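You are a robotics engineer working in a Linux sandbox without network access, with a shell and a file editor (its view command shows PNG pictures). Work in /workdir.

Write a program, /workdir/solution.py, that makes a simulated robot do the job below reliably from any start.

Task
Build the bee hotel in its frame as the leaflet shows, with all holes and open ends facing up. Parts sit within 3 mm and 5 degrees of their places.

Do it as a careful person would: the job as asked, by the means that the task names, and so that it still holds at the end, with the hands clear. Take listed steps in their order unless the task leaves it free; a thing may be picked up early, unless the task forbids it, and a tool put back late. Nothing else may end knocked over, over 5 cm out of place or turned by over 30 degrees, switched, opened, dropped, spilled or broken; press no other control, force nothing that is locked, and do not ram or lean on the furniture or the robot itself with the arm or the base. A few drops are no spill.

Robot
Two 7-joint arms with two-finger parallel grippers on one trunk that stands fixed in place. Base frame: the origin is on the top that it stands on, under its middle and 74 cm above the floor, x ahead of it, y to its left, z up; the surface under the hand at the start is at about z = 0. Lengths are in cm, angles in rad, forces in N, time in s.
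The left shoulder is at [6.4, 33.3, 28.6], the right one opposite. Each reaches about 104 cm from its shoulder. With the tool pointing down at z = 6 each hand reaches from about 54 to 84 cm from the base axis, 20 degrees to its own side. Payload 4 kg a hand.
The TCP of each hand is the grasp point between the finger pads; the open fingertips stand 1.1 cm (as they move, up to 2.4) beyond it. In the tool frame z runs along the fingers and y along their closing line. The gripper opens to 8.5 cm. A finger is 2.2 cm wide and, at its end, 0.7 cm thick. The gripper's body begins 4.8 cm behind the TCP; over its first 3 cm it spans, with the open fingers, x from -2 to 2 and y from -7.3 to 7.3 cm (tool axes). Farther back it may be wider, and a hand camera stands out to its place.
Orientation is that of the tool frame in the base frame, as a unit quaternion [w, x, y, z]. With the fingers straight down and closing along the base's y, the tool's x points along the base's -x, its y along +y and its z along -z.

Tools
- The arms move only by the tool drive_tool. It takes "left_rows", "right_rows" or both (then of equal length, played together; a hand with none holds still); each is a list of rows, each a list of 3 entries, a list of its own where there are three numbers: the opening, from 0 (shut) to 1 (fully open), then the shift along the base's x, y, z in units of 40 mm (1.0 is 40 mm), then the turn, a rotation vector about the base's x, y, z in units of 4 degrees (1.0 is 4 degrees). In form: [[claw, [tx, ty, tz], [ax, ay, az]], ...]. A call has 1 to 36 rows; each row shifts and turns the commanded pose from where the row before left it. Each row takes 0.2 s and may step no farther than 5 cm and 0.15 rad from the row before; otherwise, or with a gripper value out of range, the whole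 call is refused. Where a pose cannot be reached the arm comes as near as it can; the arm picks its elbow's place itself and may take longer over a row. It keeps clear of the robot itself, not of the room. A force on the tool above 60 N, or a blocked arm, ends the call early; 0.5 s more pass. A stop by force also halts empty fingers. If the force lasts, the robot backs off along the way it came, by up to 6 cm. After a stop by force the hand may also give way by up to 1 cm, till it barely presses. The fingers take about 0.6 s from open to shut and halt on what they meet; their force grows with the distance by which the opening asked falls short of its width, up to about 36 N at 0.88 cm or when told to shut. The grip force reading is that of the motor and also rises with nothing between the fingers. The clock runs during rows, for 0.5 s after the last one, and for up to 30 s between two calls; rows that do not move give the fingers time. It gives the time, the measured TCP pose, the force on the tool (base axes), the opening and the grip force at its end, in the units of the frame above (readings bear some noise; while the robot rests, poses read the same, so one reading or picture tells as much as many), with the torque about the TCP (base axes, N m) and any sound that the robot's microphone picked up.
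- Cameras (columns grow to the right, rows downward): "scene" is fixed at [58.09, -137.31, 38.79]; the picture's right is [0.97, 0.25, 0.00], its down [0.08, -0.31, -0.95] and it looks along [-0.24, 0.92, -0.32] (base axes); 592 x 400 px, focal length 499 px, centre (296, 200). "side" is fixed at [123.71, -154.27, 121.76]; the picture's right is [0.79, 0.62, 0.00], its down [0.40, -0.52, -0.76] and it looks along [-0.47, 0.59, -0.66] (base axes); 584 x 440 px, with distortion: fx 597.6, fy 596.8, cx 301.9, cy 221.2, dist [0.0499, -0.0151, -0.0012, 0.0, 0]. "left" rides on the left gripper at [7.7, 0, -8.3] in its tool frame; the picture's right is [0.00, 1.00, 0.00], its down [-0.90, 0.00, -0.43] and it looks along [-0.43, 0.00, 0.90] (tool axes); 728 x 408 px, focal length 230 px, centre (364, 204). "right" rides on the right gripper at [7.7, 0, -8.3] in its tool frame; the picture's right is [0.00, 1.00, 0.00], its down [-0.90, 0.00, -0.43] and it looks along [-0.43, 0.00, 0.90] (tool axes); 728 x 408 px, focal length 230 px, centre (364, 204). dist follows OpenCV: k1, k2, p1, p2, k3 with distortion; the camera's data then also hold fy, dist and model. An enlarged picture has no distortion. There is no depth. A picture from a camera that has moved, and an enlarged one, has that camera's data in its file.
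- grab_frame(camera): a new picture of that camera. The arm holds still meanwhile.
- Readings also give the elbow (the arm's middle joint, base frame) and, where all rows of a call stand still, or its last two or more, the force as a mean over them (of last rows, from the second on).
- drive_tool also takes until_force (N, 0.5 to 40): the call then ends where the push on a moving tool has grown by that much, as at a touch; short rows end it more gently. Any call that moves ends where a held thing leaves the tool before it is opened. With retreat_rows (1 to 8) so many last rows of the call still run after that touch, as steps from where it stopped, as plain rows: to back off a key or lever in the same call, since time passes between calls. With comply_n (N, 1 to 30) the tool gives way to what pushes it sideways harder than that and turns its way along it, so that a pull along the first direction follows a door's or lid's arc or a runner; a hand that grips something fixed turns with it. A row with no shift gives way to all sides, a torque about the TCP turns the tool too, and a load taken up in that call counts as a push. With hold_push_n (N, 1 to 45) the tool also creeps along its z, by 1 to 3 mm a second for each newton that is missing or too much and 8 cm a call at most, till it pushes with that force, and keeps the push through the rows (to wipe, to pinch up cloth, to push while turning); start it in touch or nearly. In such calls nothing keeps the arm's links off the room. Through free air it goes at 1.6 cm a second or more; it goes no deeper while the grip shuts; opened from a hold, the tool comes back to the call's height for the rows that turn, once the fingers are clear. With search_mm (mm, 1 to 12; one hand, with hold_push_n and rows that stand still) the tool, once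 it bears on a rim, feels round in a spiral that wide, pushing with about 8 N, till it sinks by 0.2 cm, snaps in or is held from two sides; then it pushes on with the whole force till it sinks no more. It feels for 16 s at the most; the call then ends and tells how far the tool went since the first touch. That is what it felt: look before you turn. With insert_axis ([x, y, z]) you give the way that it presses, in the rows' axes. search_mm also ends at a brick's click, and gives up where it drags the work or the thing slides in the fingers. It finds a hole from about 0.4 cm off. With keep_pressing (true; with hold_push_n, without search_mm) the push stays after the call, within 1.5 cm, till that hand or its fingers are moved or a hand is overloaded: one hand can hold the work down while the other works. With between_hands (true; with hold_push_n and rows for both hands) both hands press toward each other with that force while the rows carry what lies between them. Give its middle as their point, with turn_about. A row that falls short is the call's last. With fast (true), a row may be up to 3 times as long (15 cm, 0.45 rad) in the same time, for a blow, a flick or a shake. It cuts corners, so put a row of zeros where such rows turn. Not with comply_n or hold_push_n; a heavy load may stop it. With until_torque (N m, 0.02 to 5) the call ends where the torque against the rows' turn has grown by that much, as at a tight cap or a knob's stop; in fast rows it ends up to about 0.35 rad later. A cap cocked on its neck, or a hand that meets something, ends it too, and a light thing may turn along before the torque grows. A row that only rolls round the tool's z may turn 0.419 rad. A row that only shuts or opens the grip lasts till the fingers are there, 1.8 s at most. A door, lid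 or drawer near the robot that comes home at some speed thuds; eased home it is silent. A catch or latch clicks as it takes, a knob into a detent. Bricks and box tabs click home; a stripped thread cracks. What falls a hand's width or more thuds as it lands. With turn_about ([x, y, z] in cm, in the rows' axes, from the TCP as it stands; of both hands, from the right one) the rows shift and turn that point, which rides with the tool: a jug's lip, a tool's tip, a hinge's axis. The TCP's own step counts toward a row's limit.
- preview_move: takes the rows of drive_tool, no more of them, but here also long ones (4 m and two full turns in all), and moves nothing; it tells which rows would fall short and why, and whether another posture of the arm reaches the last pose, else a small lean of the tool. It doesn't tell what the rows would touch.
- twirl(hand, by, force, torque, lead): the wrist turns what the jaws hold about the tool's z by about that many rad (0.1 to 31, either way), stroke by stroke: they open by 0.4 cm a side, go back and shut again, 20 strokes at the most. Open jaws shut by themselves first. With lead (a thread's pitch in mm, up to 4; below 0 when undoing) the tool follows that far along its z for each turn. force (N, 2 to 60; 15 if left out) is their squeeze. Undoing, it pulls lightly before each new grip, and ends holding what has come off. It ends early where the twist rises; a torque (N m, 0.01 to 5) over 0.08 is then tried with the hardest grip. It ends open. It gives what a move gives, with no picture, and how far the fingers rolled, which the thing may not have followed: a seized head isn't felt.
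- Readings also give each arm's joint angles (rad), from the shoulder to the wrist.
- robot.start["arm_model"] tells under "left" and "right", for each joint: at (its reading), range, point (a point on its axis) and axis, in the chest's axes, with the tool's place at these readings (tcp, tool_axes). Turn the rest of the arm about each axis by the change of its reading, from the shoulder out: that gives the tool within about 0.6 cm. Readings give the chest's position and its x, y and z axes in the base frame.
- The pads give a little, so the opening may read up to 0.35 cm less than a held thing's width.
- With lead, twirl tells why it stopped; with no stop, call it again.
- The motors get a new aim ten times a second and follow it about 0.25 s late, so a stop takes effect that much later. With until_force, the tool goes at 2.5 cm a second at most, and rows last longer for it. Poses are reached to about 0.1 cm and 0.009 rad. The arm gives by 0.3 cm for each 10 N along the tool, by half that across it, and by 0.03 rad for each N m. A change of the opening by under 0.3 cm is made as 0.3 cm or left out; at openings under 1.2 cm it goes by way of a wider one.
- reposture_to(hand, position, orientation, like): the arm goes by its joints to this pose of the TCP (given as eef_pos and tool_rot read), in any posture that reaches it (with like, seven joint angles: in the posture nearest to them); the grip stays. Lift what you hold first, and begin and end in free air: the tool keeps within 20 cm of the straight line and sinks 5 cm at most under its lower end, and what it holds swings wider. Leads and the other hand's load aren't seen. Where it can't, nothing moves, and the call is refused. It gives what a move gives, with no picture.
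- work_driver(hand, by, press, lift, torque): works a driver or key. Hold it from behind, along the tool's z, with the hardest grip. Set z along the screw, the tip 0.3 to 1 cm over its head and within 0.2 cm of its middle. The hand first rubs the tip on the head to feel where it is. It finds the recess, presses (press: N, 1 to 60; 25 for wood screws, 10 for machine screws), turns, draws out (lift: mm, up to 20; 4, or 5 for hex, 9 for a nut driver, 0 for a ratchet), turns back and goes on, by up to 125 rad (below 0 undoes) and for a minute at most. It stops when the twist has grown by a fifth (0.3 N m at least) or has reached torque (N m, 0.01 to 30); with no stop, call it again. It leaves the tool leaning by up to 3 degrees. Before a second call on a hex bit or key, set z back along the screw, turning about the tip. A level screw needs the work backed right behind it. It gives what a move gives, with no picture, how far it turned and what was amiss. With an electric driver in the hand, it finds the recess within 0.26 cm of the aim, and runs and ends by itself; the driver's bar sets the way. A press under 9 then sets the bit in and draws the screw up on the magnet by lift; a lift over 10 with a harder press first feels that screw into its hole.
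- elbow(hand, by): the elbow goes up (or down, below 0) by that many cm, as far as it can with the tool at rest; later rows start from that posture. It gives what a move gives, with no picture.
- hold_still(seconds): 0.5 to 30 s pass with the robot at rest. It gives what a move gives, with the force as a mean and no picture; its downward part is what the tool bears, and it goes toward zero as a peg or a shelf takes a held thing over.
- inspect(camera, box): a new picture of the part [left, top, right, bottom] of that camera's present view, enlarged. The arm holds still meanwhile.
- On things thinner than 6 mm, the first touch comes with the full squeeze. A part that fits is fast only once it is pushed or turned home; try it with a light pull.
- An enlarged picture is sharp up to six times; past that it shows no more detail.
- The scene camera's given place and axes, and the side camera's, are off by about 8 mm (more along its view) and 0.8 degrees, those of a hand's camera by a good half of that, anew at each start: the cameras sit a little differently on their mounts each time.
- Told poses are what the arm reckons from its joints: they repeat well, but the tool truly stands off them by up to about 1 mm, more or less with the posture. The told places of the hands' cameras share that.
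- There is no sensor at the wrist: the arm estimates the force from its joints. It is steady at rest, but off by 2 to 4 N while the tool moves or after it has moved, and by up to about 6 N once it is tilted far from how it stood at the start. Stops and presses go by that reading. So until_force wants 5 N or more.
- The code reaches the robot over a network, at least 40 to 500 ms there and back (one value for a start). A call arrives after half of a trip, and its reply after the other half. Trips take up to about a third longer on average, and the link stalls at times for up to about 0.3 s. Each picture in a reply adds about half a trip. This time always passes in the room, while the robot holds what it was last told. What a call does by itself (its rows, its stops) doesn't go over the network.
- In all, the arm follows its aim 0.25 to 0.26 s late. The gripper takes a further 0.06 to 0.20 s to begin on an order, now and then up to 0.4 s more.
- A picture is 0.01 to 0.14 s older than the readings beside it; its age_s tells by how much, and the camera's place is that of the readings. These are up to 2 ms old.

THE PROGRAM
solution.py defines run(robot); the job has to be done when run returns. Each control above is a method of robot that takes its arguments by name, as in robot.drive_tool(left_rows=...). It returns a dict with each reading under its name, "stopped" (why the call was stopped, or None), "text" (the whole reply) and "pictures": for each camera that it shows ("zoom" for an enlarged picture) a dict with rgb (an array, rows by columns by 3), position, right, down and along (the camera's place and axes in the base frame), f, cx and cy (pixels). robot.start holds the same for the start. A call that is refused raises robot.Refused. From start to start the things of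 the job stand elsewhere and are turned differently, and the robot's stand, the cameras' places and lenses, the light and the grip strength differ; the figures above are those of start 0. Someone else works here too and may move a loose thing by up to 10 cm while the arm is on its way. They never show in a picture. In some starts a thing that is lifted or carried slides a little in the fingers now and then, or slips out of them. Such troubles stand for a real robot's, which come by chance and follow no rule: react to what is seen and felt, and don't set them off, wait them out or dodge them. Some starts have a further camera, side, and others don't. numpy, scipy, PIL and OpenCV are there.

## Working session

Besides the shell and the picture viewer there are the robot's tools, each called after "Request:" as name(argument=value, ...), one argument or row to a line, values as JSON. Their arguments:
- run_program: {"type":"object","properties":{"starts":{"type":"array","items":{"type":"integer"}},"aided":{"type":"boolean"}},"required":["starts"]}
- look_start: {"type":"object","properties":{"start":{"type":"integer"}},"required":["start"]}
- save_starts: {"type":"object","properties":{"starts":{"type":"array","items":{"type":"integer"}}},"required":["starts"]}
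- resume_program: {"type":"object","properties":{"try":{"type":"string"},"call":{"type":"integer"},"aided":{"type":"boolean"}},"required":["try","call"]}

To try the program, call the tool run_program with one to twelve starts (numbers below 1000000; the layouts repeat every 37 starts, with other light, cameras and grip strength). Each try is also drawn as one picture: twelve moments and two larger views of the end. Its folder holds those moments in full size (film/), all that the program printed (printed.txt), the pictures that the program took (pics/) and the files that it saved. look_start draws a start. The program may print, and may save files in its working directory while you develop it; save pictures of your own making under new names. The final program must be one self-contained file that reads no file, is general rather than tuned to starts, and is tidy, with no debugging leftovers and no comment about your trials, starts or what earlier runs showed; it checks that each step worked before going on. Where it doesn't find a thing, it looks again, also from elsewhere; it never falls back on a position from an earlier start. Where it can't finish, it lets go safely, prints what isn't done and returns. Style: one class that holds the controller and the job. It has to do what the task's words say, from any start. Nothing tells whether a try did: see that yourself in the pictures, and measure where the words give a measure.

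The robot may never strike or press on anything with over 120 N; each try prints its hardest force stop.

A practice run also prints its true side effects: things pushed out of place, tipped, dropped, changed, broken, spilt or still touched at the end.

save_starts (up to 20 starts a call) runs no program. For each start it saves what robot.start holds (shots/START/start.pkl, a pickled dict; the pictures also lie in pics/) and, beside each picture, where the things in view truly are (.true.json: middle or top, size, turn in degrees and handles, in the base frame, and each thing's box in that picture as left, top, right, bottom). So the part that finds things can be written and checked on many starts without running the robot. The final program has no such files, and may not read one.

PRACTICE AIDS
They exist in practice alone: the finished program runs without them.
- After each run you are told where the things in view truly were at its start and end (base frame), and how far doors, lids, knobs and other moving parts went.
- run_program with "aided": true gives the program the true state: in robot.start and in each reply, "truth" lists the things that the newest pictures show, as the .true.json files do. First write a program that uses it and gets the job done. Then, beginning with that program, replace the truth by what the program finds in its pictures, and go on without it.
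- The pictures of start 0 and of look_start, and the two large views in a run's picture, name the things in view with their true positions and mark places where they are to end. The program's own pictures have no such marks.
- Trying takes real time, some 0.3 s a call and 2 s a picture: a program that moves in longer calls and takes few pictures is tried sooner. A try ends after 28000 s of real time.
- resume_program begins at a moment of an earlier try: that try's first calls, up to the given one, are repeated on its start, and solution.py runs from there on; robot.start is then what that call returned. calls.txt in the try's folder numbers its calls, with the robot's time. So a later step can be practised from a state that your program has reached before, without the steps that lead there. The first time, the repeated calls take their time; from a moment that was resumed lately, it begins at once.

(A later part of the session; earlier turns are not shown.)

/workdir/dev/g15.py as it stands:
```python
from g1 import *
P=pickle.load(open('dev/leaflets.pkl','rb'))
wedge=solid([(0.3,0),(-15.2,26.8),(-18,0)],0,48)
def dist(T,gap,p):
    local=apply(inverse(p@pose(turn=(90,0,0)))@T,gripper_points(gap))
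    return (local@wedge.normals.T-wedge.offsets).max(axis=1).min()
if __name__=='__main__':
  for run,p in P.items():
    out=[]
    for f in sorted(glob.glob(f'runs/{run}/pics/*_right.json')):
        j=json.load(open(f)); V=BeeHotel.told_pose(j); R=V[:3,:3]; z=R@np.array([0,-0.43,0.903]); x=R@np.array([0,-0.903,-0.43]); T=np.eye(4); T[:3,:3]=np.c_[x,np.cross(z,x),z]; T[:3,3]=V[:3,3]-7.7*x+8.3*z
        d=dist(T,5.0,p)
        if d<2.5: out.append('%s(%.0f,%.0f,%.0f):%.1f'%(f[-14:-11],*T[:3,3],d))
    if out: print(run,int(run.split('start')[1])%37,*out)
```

```bash
cd /workdir; wc -l src/*.py solution.py; cat src/e_robot.py | head -520
```

```text
   161 src/a_geometry.py
   292 src/b_models.py
   298 src/c_vision.py
   284 src/d_carry.py
   906 src/e_robot.py
    34 src/z_dev.py
  1911 solution.py
  3886 total


# ---------------------------------------------------------------- the job

TRAVEL_HEIGHT = 11.5
CARRY_GAP = 1.3
PARKING = (42.0, 33.0, 40.0)
FALLEN_TILT = 12.0
SWEEP_RADII = (37.0, 44.0, 30.0)
SWAYS = (0.0, 0.1, 0.1, 0.14, 0.0, 0.14, 0.18, 0.18, 0.22)
FRAME_MIDDLE = level(-12.0)
PROP = pose((-1.82, 0, FLOOR), (0, 5, 0))
MOUNT_SPREAD = [0.5, 0.5, 0.5, 0.6, 0.6, 0.6]


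def standing(shape):
    """Uncertainty of a thing that stands on a level face."""
    return [0.5, 0.5, 0.0, 0.0, 0.0, 4.0 * bool(shape.symmetry)]


def adrift(shape, spread):
    """Uncertainty of a part that may lie in any way."""
    return spread * np.array([1, 1, 1, 10, 10, 10 * bool(shape.symmetry)])


def foot_of(shape):
    """The corners of a part's foot; of a round one, its middle."""
    corners = shape.solids[0].corners
    return corners[corners[:, 2] == 0] * bool(shape.symmetry)


def best_of(parts):
    return max(parts, key=lambda part: part.merit)


def overlap(item, other):
    """Whether two things would take up the same room."""
    cores = [(b, apply(inverse(b.pose) @ a.pose, a.shape.skin)) for a, b in ((item, other), (other, item))]
    return any(inside(b.shape.solids, points).any() for b, points in cores)


def sits_at(part, place):
    """Whether a part is within 3 mm and 5 degrees of a place."""
    offset, symmetry = inverse(place) @ part.pose, part.shape.symmetry
    yaw = (heading(offset[:, 0]) + symmetry / 2) % symmetry - symmetry / 2 if symmetry else 0.0
    shift = apply(offset, part.shape.middle) - part.shape.middle
    return np.linalg.norm(shift) < 0.3 and np.hypot(tilt(offset), yaw) < 5


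class BeeHotel:
    """Drives the right arm, keeps track of the parts and builds them in one by one."""

    def __init__(self, robot):
        self.robot = robot
        self.reply = robot.start
        self.aim = self.measured()
        self.gap = FULL_GAP
        self.camera_in_tool = inverse(self.aim) @ self.told_pose(robot.start["pictures"]["right"])
        self.mounts = {"right": np.eye(4), "scene": np.eye(4)}
        self.overview = self.view_of(robot.start["pictures"]["scene"], "scene")
        self.random = np.random.default_rng(0)
        self.steps = leaflet()
        self.frame, self.fixtures, self.hazard = None, [], None
        self.loose, self.built, self.missed, self.empty_spots = [], [], [], []
        self.held, self.in_hand = None, None
        self.attempts = 0

    def things(self):
        return [self.frame, *self.built, *self.loose]

    def scenery(self):
        """All that may hide a part."""
        return self.things() + self.fixtures + [self.held] * bool(self.held)

    def place_of(self, step):
        return self.frame.pose @ step.place

    def hotel(self):
        """The frame, and the parts built into it at the places where it holds them."""
        return [self.frame, *(thing(step.shape, self.place_of(step)) for step in self.steps[:len(self.built)])]

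    # ------------------------------------------------------------ moving

    def measured(self):
        w, x, y, z = self.reply["right_tool_rot"]
        return pose(self.reply["right_eef_pos"], np.degrees(Rotation.from_quat([x, y, z, w]).as_rotvec()))

    def drive(self, path, **options):
        """Plays the poses as rows; tells whether the tool got to their end."""
        for first in range(0, len(path), 36):
            rows = []
            for goal in path[first:first + 36]:
                shift, turn = difference(self.aim, goal)
                rows.append([min(1.0, self.gap / FULL_GAP), (shift / 4).tolist(), (turn / 4).tolist()])
                self.aim = goal
            self.reply = self.robot.drive_tool(right_rows=rows, **options)
            shift, turn = difference(self.aim, self.measured())
            short = self.reply["stopped"] or np.linalg.norm(shift) > 1.2 or np.linalg.norm(turn) > 5
            if short:
                self.note("! short", shift, turn, np.array(self.reply["right_joint angles"])) if not self.reply["stopped"] else 0
                self.aim = self.measured()
            self.check_hold()
            if short:
                return False
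        return True

    def check_hold(self):
        """Raises InterruptedError if the fingers have lost their part."""
        if self.held and self.reply["right_finger_gap"] < gap_for(self.held.shape, inverse(self.in_hand)) - 0.45:
            part, self.held = self.held, None
            part.pose = self.aim @ self.in_hand
            self.missed.append(part)
            raise InterruptedError(f"the {part.shape.name} slipped out of the fingers")

    def route(self, goals, stride):
        """Poses that lead through the goals on arcs about the arm's column, none of which dips below its ends."""
        path, last = [], self.aim
        for goal in goals:
            start, end, lowest = to_polar(last), to_polar(goal), min(self.bottom(last), self.bottom(goal))
            shares = np.linspace(0, 1, 13)[1:-1] if np.abs(end - start).max() > 3 else []
            between = [self.raised(from_polar(start + share * (end - start)), lowest) for share in shares]
            fine = [last, *map(leaned_into_reach, between), goal]
            moves = [difference(a, b) for a, b in zip(fine, fine[1:])]
            cost = np.r_[0, np.cumsum([max(np.linalg.norm(s) / stride, np.linalg.norm(t) / 7.5, 1e-6)
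                                       for s, t in moves])]
            for spent in np.linspace(0, cost[-1], int(cost[-1]) + 2)[1:]:
                i = min(np.searchsorted(cost, spent), len(moves)) - 1
                share = (spent - cost[i]) / (cost[i + 1] - cost[i])
                path.append(nudged(fine[i], share * moves[i][0], share * moves[i][1]))
            last = goal
        return path

    def move(self, *goals, stride=4.0, rest=1, **options):
        return self.drive(self.route(goals, stride) + [goals[-1]] * rest, **options)

    def set_gap(self, gap):
        self.gap = gap
        self.drive([self.aim] * 2)

    def bottom(self, tool):
        """The height of the lowest point of the gripper and of what it holds."""
        points = [apply(tool, gripper_points(self.gap))]
        if self.held:
            points.append(corners_of(thing(self.held.shape, tool @ self.in_hand)))
        return np.vstack(points)[:, 2].min()

    def raised(self, tool, lowest=TRAVEL_HEIGHT):
        """The pose lifted till the fingers, and what they hold, clear that height."""
        return nudged(tool, UP * max(0.0, lowest - self.bottom(tool)))

    def rise(self):
        self.move(leaned_into_reach(self.raised(self.aim)), stride=1.5)

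    def cross(self, goal, **options):
        """Up, across and down to the goal, over the tops of all parts; tells whether the tool got there."""
        lowest = TRAVEL_HEIGHT + 1.5 * bool(self.held)
        above = [leaned_into_reach(self.raised(leaned_into_reach(self.raised(tool, lowest)), lowest))
                 for tool in (self.aim, goal)]
        detour = away_from_column(above[0]) + away_from_column(above[1])[::-1]
        apart = np.abs(to_polar(above[0]) - to_polar(above[1]))[[1, 3]].max() > 15
        arrived = self.move(above[0], *detour * int(apart), above[1], goal, **options)
        shift, turn = difference(self.aim, self.measured())
        self.aim = nudged(self.aim, 0.5 * shift, 0.5 * turn)
        return arrived

    def unwind(self):
        """Brings the arm, high in free air, back to its plain posture with the elbow up."""
        self.note("! unwind", np.array(self.reply["right_joint angles"]))
        self.cross(from_polar([40.0, 0.0, 32.0, 180.0, 0, 0]))
        with suppress(self.robot.Refused):
            self.reply = self.robot.reposture_to(
                hand="right", position=self.reply["right_eef_pos"], orientation=self.reply["right_tool_rot"],
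                like=[0.0, 0.2, 0.0, 1.5, 0.0, 1.4, 0.0])
        self.aim = self.measured()

    def travel(self, goal):
        """Takes the empty hand to the goal, from the plain posture if the arm has wound up or falls short."""
        if abs(self.reply["right_joint angles"][2]) < 1.3 and self.cross(goal):
            return True
        self.unwind()
        return self.cross(goal)

    def lower(self, distance, stride, force):
        """Feels its way straight down; gives how much of the distance is left."""
        floor, left = self.measured()[2, 3] - distance, distance
        while not self.move(nudged(self.aim, -UP * left), stride=stride, rest=0, until_force=force):
            before, left = left, self.measured()[2, 3] - floor
            if before - left < 0.15 or left < 0.1:
                return left
        return 0.0

    def park_left_arm(self):
        """Takes the left hand up and over to its own side, out of the right arm's way."""
        for goal in ((42.0, self.reply["left_eef_pos"][1] + 5, 38.0), PARKING, PARKING):
            shift = np.subtract(goal, self.reply["left_eef_pos"])
            count = int(np.linalg.norm(shift) / 4) + 1
            self.reply = self.robot.drive_tool(left_rows=[[1.0, (shift / count / 4).tolist(), [0.0] * 3]] * count)
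        if np.linalg.norm(np.subtract(PARKING, self.reply["left_eef_pos"])) > 3:
            self.note("! park", np.array(self.reply["left_eef_pos"]))
            self.reply = self.robot.reposture_to(hand="left", position=list(PARKING), orientation=[0.0, 0.0, 1.0, 0.0])

    # ------------------------------------------------------------ looking

    @staticmethod
    def told_pose(picture):
        axes = np.column_stack([picture["right"], picture["down"], picture["along"]])
        return pose(picture["position"], np.degrees(Rotation.from_matrix(axes).as_rotvec()))

    def view_of(self, picture, camera):
        """The picture, brightened if it is dim, with its camera's corrected pose."""
        image = cv2.GaussianBlur(picture["rgb"].astype(np.float32), (0, 0), 0.7)
        told = self.told_pose(picture)
        tool = told @ inverse(self.camera_in_tool) if camera == "right" else self.measured()
        view = SimpleNamespace(
            image=image * 105 / np.clip(image.mean(), 50, 105), camera=camera,
            focal=picture["f"], centre=np.array([picture["cx"], picture["cy"]]) - 0.5,
            pose=told @ self.mounts[camera], tool=tool,
            gripper=obstacle(gripper_solids(self.reply["right_finger_gap"]), tool))
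        view.usable = usable_part(view)
        return view

    def look(self):
        return self.view_of(self.robot.grab_frame(camera="right")["pictures"]["right"], "right")

    def look_from(self, tools):
        views = []
        for tool in tools:
            self.travel(leaned_into_reach(tool))
            views.append(self.look())
        return views

    def look_closely(self, view, points):
        """An enlarged view of the points by a camera that hasn't moved since its last view."""
        pixels, size = project(view, points.reshape(-1, 3))[0], np.array(view.image.shape[1::-1])
        low = np.clip(pixels.min(axis=0) - 8, 0, size - 30)
        high = np.clip(pixels.max(axis=0) + 8, low + 30, size)
        reply = self.robot.inspect(camera=view.camera, box=[int(n) for n in (*low, *high)])
        return self.view_of(reply["pictures"]["zoom"], view.camera)

    def look_across(self):
        """An enlarged view of the frame and the held part by the scene camera; none if it misses the frame."""
        if not self.overview:
            return []
        view = self.look_closely(self.overview, np.vstack([corners_of(self.frame), corners_of(self.held)]))
        fit([view], [(self.frame, np.zeros(6))], self.scenery(), (0.25, 0.15, 0.1), [0.1, 0.1, 0.1, 0.02, 0.02, 0.1])
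        self.note("    across", support([view], self.frame, self.scenery()))
        return [view] if support([view], self.frame, self.scenery())[0] > 0.45 else []

    def sweep(self, radius):
        """Views of the whole work area, taken on an arc about the arm's column."""
        bearings = np.arange(-66.0, 70.0, 19.0)[::-1 if to_polar(self.aim)[1] > 0 else 1]
        self.move(leaned_into_reach(self.raised(self.aim, 25.0)), rest=0)
        return self.look_from([from_polar([radius, bearing, 27.0, 90.0, 0, 0]) for bearing in bearings])

    def circle(self, middle):
        """Views of a spot from its four sides."""
        tools = [middle @ level(yaw=side) @ downward(-4.0, 0, 21.0, 0) for side in range(0, 360, 90)]
        return self.look_from(sorted(tools, key=lambda tool: to_polar(tool)[3]))

    def ring(self, spot):
        """Four slanting views of a spot, taken well in front of the arm's column."""
        radius, bearing = to_polar(level(max(spot[0], 24.0), spot[1]))[:2]
        middle, tools = level(*SHOULDER[:2], 0, bearing), []
        for side, outward in ((1, -1), (1, 1), (-1, 1), (-1, -1)):
            away = np.clip(radius, 34, 60) + 11 * outward
            tools.append(middle @ downward(away, -5.0 * side, 18.0 + 0.5 * spot[2], 180 - 90 * side))
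        return self.look_from(tools)

    def fan(self, spot):
        """Three views aimed back at a spot beside the arm's column."""
        side, tools = np.copysign(1, spot[1] - SHOULDER[1]), []
        for radius, bearing in ((22.0, 30 * side), (22.0, 62 * side), (33.0, 62 * side)):
            yaw = heading(spot - SHOULDER - radius * direction(bearing)) - bearing
            tools.append(from_polar([radius, bearing, 22.0, np.clip(yaw % 360, 30, 330), 0, 0]))
        return self.look_from(tools)

    # ------------------------------------------------------------ finding

    def calibrate(self, views, items, reaches):
        """Fits the things and the hand camera's mount to the views together."""
        loose = [(item, standing(item.shape)) for item in items]
        self.mounts["right"] = self.mounts["right"] @ fit(views, loose, items, reaches, MOUNT_SPREAD)

    def calibrate_scene_camera(self):
        """Fits the scene camera's pose to the frame; the camera stays unused if no pose fits well."""
        view = self.look_closely(self.overview, corners_of(self.frame) + np.array([[[-3, -3, -3]], [[3, 3, 3]]]))
        told, seen, fits = view.pose, thing(FRAME, self.frame.pose), []
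        scan([view], seen, self.loose, told, [span(4.0, 0.1), span(4.0, 0.1), 0, 0, 0, 0])
        for x, y in product(span(0.4, 0.2), repeat=2):
            view.pose = self.frame.pose @ inverse(seen.pose) @ told @ level(x, y)
            fit([view], [(self.frame, np.zeros(6))], self.loose, (0.4, 0.3, 0.2, 0.15, 0.1), [1, 1, 1.5, 0.8, 0.8, 0.8])
            fits.append((support([view], self.frame, self.loose)[0], view.pose))
        share, self.overview.pose = max(fits, key=itemgetter(0))
        self.mounts["scene"] = inverse(told) @ self.overview.pose
        self.note("scene", np.r_[difference(np.eye(4), self.mounts["scene"])], (share, sum(f[0] > 0.85 for f in fits)))
        if share < 0.8:
            self.overview = None

    @staticmethod
    def spot_frame(views):
        """The frame's rough pose, or None."""
        (corner, far), cell = WORK_AREA, 0.25
        size = tuple(int(n) for n in (far - corner) / cell)
        plan = cv2.GaussianBlur(plan_of_edges(views, WALL_TOP, corner, size, cell), (0, 0), 0.8)
        points, tangents = level_edges(FRAME, WALL_TOP)
        for x, y, yaw in best_matches(plan, corner, cell, points - FRAME_MIDDLE[:3, 3], tangents, range(0, 360, 3)):
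            return level(x, y, 0, yaw) @ inverse(FRAME_MIDDLE)
        return None

    def measure_frame(self, rough, close, wide):
        """Calibrates the hand camera's mount on the frame; tells whether the views then agree."""
        middles = []
        for view in close:
            seen = thing(FRAME, rough)
            ranges = [span(2.0, 0.2), span(2.0, 0.2), span(1.2, 0.6), 0, 0, span(2, 2)]
            scan([view], seen, [], rough @ FRAME_MIDDLE, ranges)
            fit([view], [(seen, [1, 1, 1, 0.3, 0.3, 3])], [], (0.4, 0.3, 0.2))
            middles.append((seen.pose @ FRAME_MIDDLE)[:3, 3])
        middle = np.mean(middles, axis=0) * (1, 1, 0)
        shift = pose(np.mean([(middle - m) @ view.pose[:3, :3] for m, view in zip(middles, close)], axis=0))
        self.frame = thing(FRAME, level(*middle, heading(seen.pose[:, 0])) @ inverse(FRAME_MIDDLE))
        self.mounts["right"] = self.mounts["right"] @ shift
        for view in close + wide:
            view.pose = view.pose @ shift
        self.calibrate(close + wide, [self.frame], (0.4, 0.3, 0.2, 0.15, 0.1))
        return min(support([view], self.frame, [])[0] for view in close) > 0.7

    def missing(self, shape):
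        """How many parts of that shape are not known to be anywhere."""
        return sum(step.shape is shape for step in self.steps) - sum(item.shape is shape for item in self.scenery())

    def candidates(self, views, shape, area, count):
        """Up to count parts of that shape that the views may show standing ready in the area."""
        corner, cell = np.array(area[0]), 0.15
        size = tuple(int(n) for n in (area[1] - corner) / cell)
        plan = plan_of_edges(views, shape.seat + shape.top, corner, size, cell)
        points, tangents = level_edges(shape, shape.top)
        yaws = np.arange(0, 180, 24 / np.linalg.norm(points[:, :2], axis=1).max()) if shape.symmetry else [0]
        fixed, found = [self.frame, *self.built], []
        for x, y, yaw in islice(best_matches(plan, corner, cell, points, tangents, yaws), 80):
            near = best_views(views, np.array([x, y, shape.seat + shape.top]), 4)
            parts = [thing(shape, level(x, y, shape.seat, yaw + turn), shape.holder - 0.1)
                     for turn in range(0, max(shape.symmetry, 1), 180)]
            off = off_colour(near, parts[0], fixed)
            if off > 0.3 or any(overlap(parts[0], other) for other in fixed):
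                continue
            for part in parts:
                fit(near, [(part, standing(shape))], fixed, (0.3, 0.2, 0.12))
                part.merit = support(near, part, fixed)[0] - 0.8 * max(0.0, off - 0.08)
            found.append(best_of(parts))
            if len(found) == count:
                break
        return found

    def find_parts(self, views, area=WORK_AREA):
        """Adds to the loose parts those missing ones that the views show standing ready in the area."""
        found = [part for shape in KIT if self.missing(shape)
                 for part in self.candidates(views, shape, area, self.missing(shape) + 5)]
        for part in sorted(found, key=lambda part: -part.merit):
            if part.merit > 0.55 and self.missing(part.shape) and not any(overlap(part, t) for t in self.loose):
                self.loose.append(part)
        self.missed = [part for part in self.missed if self.missing(part.shape)]

    def rated(self, views, shape, where):
        """A part fitted to the views from that pose, with a merit that favours its top showing and pointing up."""
        part, things = thing(shape, where, pivot=pose(shape.middle)), self.scenery()
        views = showing(views, part, self.things())
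        fit(views, [(part, adrift(shape, 0.5))], things, (0.45, 0.3, 0.2, 0.12))
        share, count = support(views, part, things)
        off = off_colour(views, part, self.things())
        taken = any(np.linalg.norm(middle_of(part) - middle_of(other)) < 1.5 for other in self.built + self.loose)
        sunk = max(0.0, -0.3 - corners_of(part)[:, 2].min())
        doubt = sum(np.linalg.norm(middle_of(part) - spot) < 10 for spot in self.empty_spots)
        part.merit = (share * min(1.0, count / 80, 0.4 + 0.2 * len(views)) - 0.8 * max(0.0, off - 0.15) - taken - sunk
                      - 0.04 * doubt + 0.15 * openness(views, part, things) + 0.02 * part.pose[2, 2])
        return part

    def locate(self, views, shape, last=None):
        """The missing part of that shape that the views most likely show, anywhere or near where it last was."""
        heights = height_map(self.things() + self.fixtures, 0)
        area = around(middle_of(last), 17) if last else WORK_AREA
        guesses = [part.pose for part in self.candidates(views, shape, area, 3) + [last] * bool(last)]
        guesses += [self.place_of(step) for step in self.steps[len(self.built):] if step.shape is shape]
        found = [self.rated(views, shape, where) for where in guesses]
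        for attempt in range(6 if last else 2):
            if last and attempt % 2 == 0:
                swarm = tumbled(last, heights, self.random)
            else:
                swarm = scattered(shape, area, heights, self.random)
            guesses = likely_poses(views, shape, swarm, heights, self.things(), self.random)
            found += [self.rated(views, shape, where) for where in guesses]
            found += [self.rated(views, shape, where) for where in twins(shape, best_of(found).pose)]
            part = best_of(found)
            if attempt and part.merit > 0.75:
                break
        if tilt(part.pose) < 2.5:
            part.pose = level(*part.pose[:3, 3], heading(part.pose[:, 0]))
        elif not shape.symmetry:
            part.pose = part.pose @ level(yaw=heading(part.pose[2]))
        elif last and shape.seat and abs(part.pose[2, 2]) < 0.2:
            part.pose = as_it_fell(part, last)
        self.note("  locate", shape.name, middle_of(part), part.pose[:3, 2], part.merit)
        return part

    def search_near(self, last):
        """Looks round where a missing part last was, and again round what it finds if that is off the middle."""
        self.gap = FULL_GAP
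        for attempt in range(2):
            spot = middle_of(last)
            part = self.locate(self.ring(spot), last.shape, last)
            if part.merit < 0.8 and spot[0] < 20:
                part = best_of([part, self.locate(self.fan(spot), last.shape, last)])
            if part.merit > 0.6 and (attempt or np.linalg.norm((middle_of(part) - spot)[:2]) < 8):
                self.loose.append(part)
                return
            if part.merit < 0.4:
                return
            last = part

    def search(self, shapes):
        """Looks for missing parts where they were last missed, and for those of the shapes all over the work area."""
        while self.missed:
            part = self.missed.pop()
            if self.missing(part.shape):
                self.search_near(part)
        for radius in SWEEP_RADII:
            if any(map(self.missing, shapes)):
                views = self.sweep(radius)
                self.find_parts(views)
                self.note("  search", radius, *[shape.name for shape in filter(self.missing, KIT)])
                for shape in filter(self.missing, shapes):
                    self.search_near(self.locate(views, shape))

    def survey(self):
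        """Finds the frame and the parts, and calibrates the cameras on them."""
        for radius in SWEEP_RADII:
            self.mounts["right"] = np.eye(4)
            wide = self.sweep(radius)
            rough = self.spot_frame(wide)
            close = [] if rough is None else self.circle(rough @ FRAME_MIDDLE)
            if close and self.measure_frame(rough, close, wide):
                break
        else:
            raise RuntimeError("the frame was not found")
        self.find_parts(close + wide)
        self.calibrate(close + wide, self.things(), (0.2, 0.15, 0.1))
        self.calibrate_scene_camera()
        self.search(KIT)
        self.map_bench()

    def map_bench(self):
        """Notes from the places of the frame and the parts where the cleats, the holders and the bench are."""
        groups = [[part for part in self.loose if part.shape.holder == height]
                  for height in {part.shape.holder for part in self.loose} - {0.0}]
        self.fixtures = [obstacle(CLEATS + FLOOR_AND_RING, self.frame.pose), *map(holder_of, groups)]
        self.hazard = hazard_map(self.things())

    def forget(self, part):
        self.loose = without(self.loose, part)
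        self.missed.append(part)
        self.empty_spots.append(middle_of(part))

    def confirm(self, view, part, least=0.6):
        """Fits a loose part to the view; forgets it if it should be seen there and isn't."""
        before = part.pose; 0 and self.note()
        spread = standing(part.shape) if tilt(part.pose) < FALLEN_TILT else adrift(part.shape, 0.08)
        fit([view], [(part, spread)], self.scenery(), (0.4, 0.3, 0.2, 0.12))
        share, count = support([view], part, self.scenery())
        self.note("  seen" if least > 0.5 else "  gone", part.shape.name, np.r_[difference(before, part.pose)][[0, 1, 5]], (share, count)) if least > 0.5 or (share < least and count > 30) else 0
        if share < least and count > 30:
            self.forget(part)
            return False
        return True

    def upside_down(self, view, part):
        """Whether the view shows a part's holes to be at the other end than its pose has them."""
        return openness([view], part, self.scenery()) < -0.7

    def review(self, view):
        """Checks that the loose parts near the hand are still where they were; forgets any that aren't."""
        for part in self.loose:
            if np.linalg.norm(part.pose[:2, 3] - view.tool[:2, 3]) < 22 and best_views([view], middle_of(part), 1):
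                before = part.pose
                self.confirm(view, part, least=0.4)
                part.pose = before

    # ------------------------------------------------------------ picking

    @staticmethod
    def awkwardness(tool, gap, things):
        """Cost of a tool pose: infinite where the arm can't take it or the gripper has no room."""
        room = 0.0 if strain(tool) else clearance(tool, gap, things)
        aside = max(0.0, abs(heading(wrist_of(tool) - SHOULDER)) - 60)
        return np.inf if room < 0.03 else 1 / min(room, 1.2) + ((to_polar(tool)[3] - 180) / 150) ** 4 + 0.25 * aside

    def whim(self):
        """A chance cost that grows with the attempts at a step, so that a grip that failed isn't tried for ever."""
        return self.random.uniform(0, 0.6 * self.attempts)

    def placings(self, step, grip):
        """(cost, turn) of the best way round in which a part in that grip can be set in its place."""
        place, hotel = nudged(self.place_of(step), UP * step.shape.sink), self.hotel()
        return min((self.awkwardness(place @ level(yaw=turn) @ grip, step.shape.width + 0.4, hotel), turn)
                   for turn in range(0, 360, step.shape.symmetry or 15))

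    def top_grip(self, step, part):
        """(cost, grip) of the best grip on an upright part in which it can go straight to its place."""
        shape, best = part.shape, (np.inf, None)
        others = [COLUMN, MAST_ZONE, *without(self.things(), part)]
        for lean in sorted(range(-15, 43, 3), key=abs):
            for turn in range(0, 360, shape.grip_step) if 0.25 * abs(lean) < best[0] else ():
                grip = level(yaw=turn) @ grip_pose(shape, lean)
                cost = 0.25 * abs(lean) + self.awkwardness(part.pose @ grip, shape.width + 1.2, others) + self.whim()
                if cost < best[0]:
                    best = min(best, (cost + self.placings(step, grip)[0], grip), key=itemgetter(0))
        return best

    def prop(self, shape, grip):
        """(cost, pose) of the best way to lean a shelf held edgewise in the frame, so that its faces can be gripped."""
        on_end, ways = pose(turn=(0, np.copysign(90, grip[0, 2]), 0)) @ pose(-shape.middle), []
```

```bash
cd /workdir; cat dev/g14.py; echo ------; cat dev/g16.py; echo -----; cat dev/build.sh dev/final.sh
```

```text
from g12 import *
def spot_leaflet(views, frame):
    rim_points=np.array([(0,-y,0) for y in range(1,40,2)]+[(0,0,z) for z in range(1,20)],float)
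    inward=0.6*np.where(rim_points[:,2:]>0,(0,-1,0),(0,0,1))
    turns=[level(yaw=yaw) for yaw in span(20,2)]
    shifts=np.array(list(product(np.arange(-52,-25,0.7),span(14,0.7),[0])))
    best=[]
    for turn in turns:
        pairs=[apply(frame.pose,apply(turn@LEAN,rim_points+side*inward)+shifts[:,None]) for side in (1,-1)]
        score=0
        for v in views:
            a,b=(project(v,p)[0] for p in pairs)
            white=np.log(v.image.min(axis=2)+20)
            score=score+(np.clip(sample(white,a)-np.maximum(sample(white,b),np.median(white)),-0.1,0.3)*np.minimum(sample(v.usable,a),sample(v.usable,b))).sum(axis=1)
        best.append((score.max(),frame.pose@pose(shifts[score.argmax()])@turn))
    s,p=max(best,key=itemgetter(0))
    it=thing(SH,p@LEAN,pivot=inverse(LEAN))
    fit(views,[(it,[1,1,0,0,0,2])],[frame],(0.8,0.5,0.3))
    return s,it
def one(run):
    A,B=plain(run)
    for v in A+B: v.usable=usable_part(v)
    mid=np.mean([v.tool[:3,3] for v in A[9:13]],0)*(1,1,0); F=thing(FRAME,level(*mid)@inverse(FRAME_MIDDLE))
    s,it=spot_leaflet(A[1:13],F); p=it.pose@inverse(LEAN); r=inverse(F.pose)@p
    s1,i1=spot_leaflet(A[9:13],F); s2,i2=spot_leaflet(B,F)
    v=min(A[1:9],key=lambda v:v.tool[1,3])
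    im=cv2.resize(draw(v,apply(it.pose,np.array([(0,0,0),(0,-48,0),(0,-48,30.3),(0,0,30.3)]))),(320,180),interpolation=cv2.INTER_AREA)
    return (run,F.pose[:2,3].round(0),r[:2,3].round(1),round(heading(r[:,0]),1),round(float(s)),round(support(A[1:13],it,[F])[0],2),'| moved',(i2.pose-i1.pose)[:2,3].round(1),round(float(s1)),round(float(s2))),im,p
if __name__=='__main__':
    runs=[os.path.basename(d) for a in sys.argv[1:] for d in sorted(glob.glob(f'runs/{a}*'))]
    ims=[];poses={}
    with Pool(2) as P:
        for r,im,p in P.imap(one,runs): print(*r,flush=True); ims.append(im); poses[r[0]]=p
    pickle.dump(poses,open('dev/leaflets.pkl','wb'))
    ims+=[0*ims[0]]*(-len(ims)%6)
    Image.fromarray(np.vstack([np.hstack(ims[i:i+6]) for i in range(0,len(ims),6)])).save('dev/m2.png')
------
from g10 import *
from g14 import spot_leaflet, LEAN
from g15 import dist
import solution
STEPS=[solid(rectangle(-18,1.2-0.58*h,-48,0.1),0,h) for h in np.arange(1.5,28,1.5)]
def state(run,tag):
    L=pickle.load(open(f'runs/{run}/log.pkl','rb')); l=[l for l in L if l['tag']==tag][0]
    S={s.name:s for s in KIT}
    h=BeeHotel.__new__(BeeHotel); h.frame=thing(FRAME,l['frame']); h.loose=[thing(S[n],p) for n,p in l['loose']]; h.built=[thing(S[n],p) for n,p in l['built']]
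    h.steps=solution.leaflet() if hasattr(solution,'leaflet') else solution.building_steps(); h.random=np.random.default_rng(0); h.attempts=0; h.held=None; h.missed=[]; h.gap=8.5
    h.aim=[m for m in L[:L.index(l)] if m['camera']=='right'][-1]['tool'] if False else L[[m['tag'] for m in L].index(tag)-1]['tool']
    return h
if __name__=='__main__':
  for run,tags in (('051_start62',['step11']),('036_start193',['step10','step11']),('036_start186',['step11'])):
    v0,V,frame=load(run,'survey')
    for v in V: v.usable=usable_part(v)
    s,it=spot_leaflet(V[:12],thing(FRAME,frame)); p=it.pose@inverse(LEAN); print(run,p[:3,3].round(2),heading(p[:,0]))
    for tag in tags:
        h=state(run,tag); step=h.steps[len(h.built)]
        for part in [q for q in h.loose if q.shape is step.shape]:
            print(tag,part.pose[:3,3].round(1))
            others=[COLUMN,MAST_ZONE,*without(h.things(),part)]
            R=[]
            for lean in range(-15,43,3):
                for turn in range(0,360,step.shape.grip_step):
                    grip=level(yaw=turn)@grip_pose(step.shape,lean); T=part.pose@grip
                    a=h.awkwardness(T,step.shape.width+1.2,others)
                    if a<np.inf: R.append((dist(T,step.shape.width+1.2,p),lean,round(heading(-T[:,2])),round(a,1),round(clearance(T,3.6,[COLUMN]),1),round(h.placings(step,grip)[0],1)))
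            for r in sorted(R)[::-1][:8]: print('   ',np.round(r,1))
-----
cd /workdir; cat src/[a-z]_*.py > solution.py
cd /workdir; cat src/[a-e]_*.py | grep -v 'self\.note(' > solution.py
printf '\n\ndef run(robot):\n    BeeHotel(robot).build()\n' >> solution.py
```

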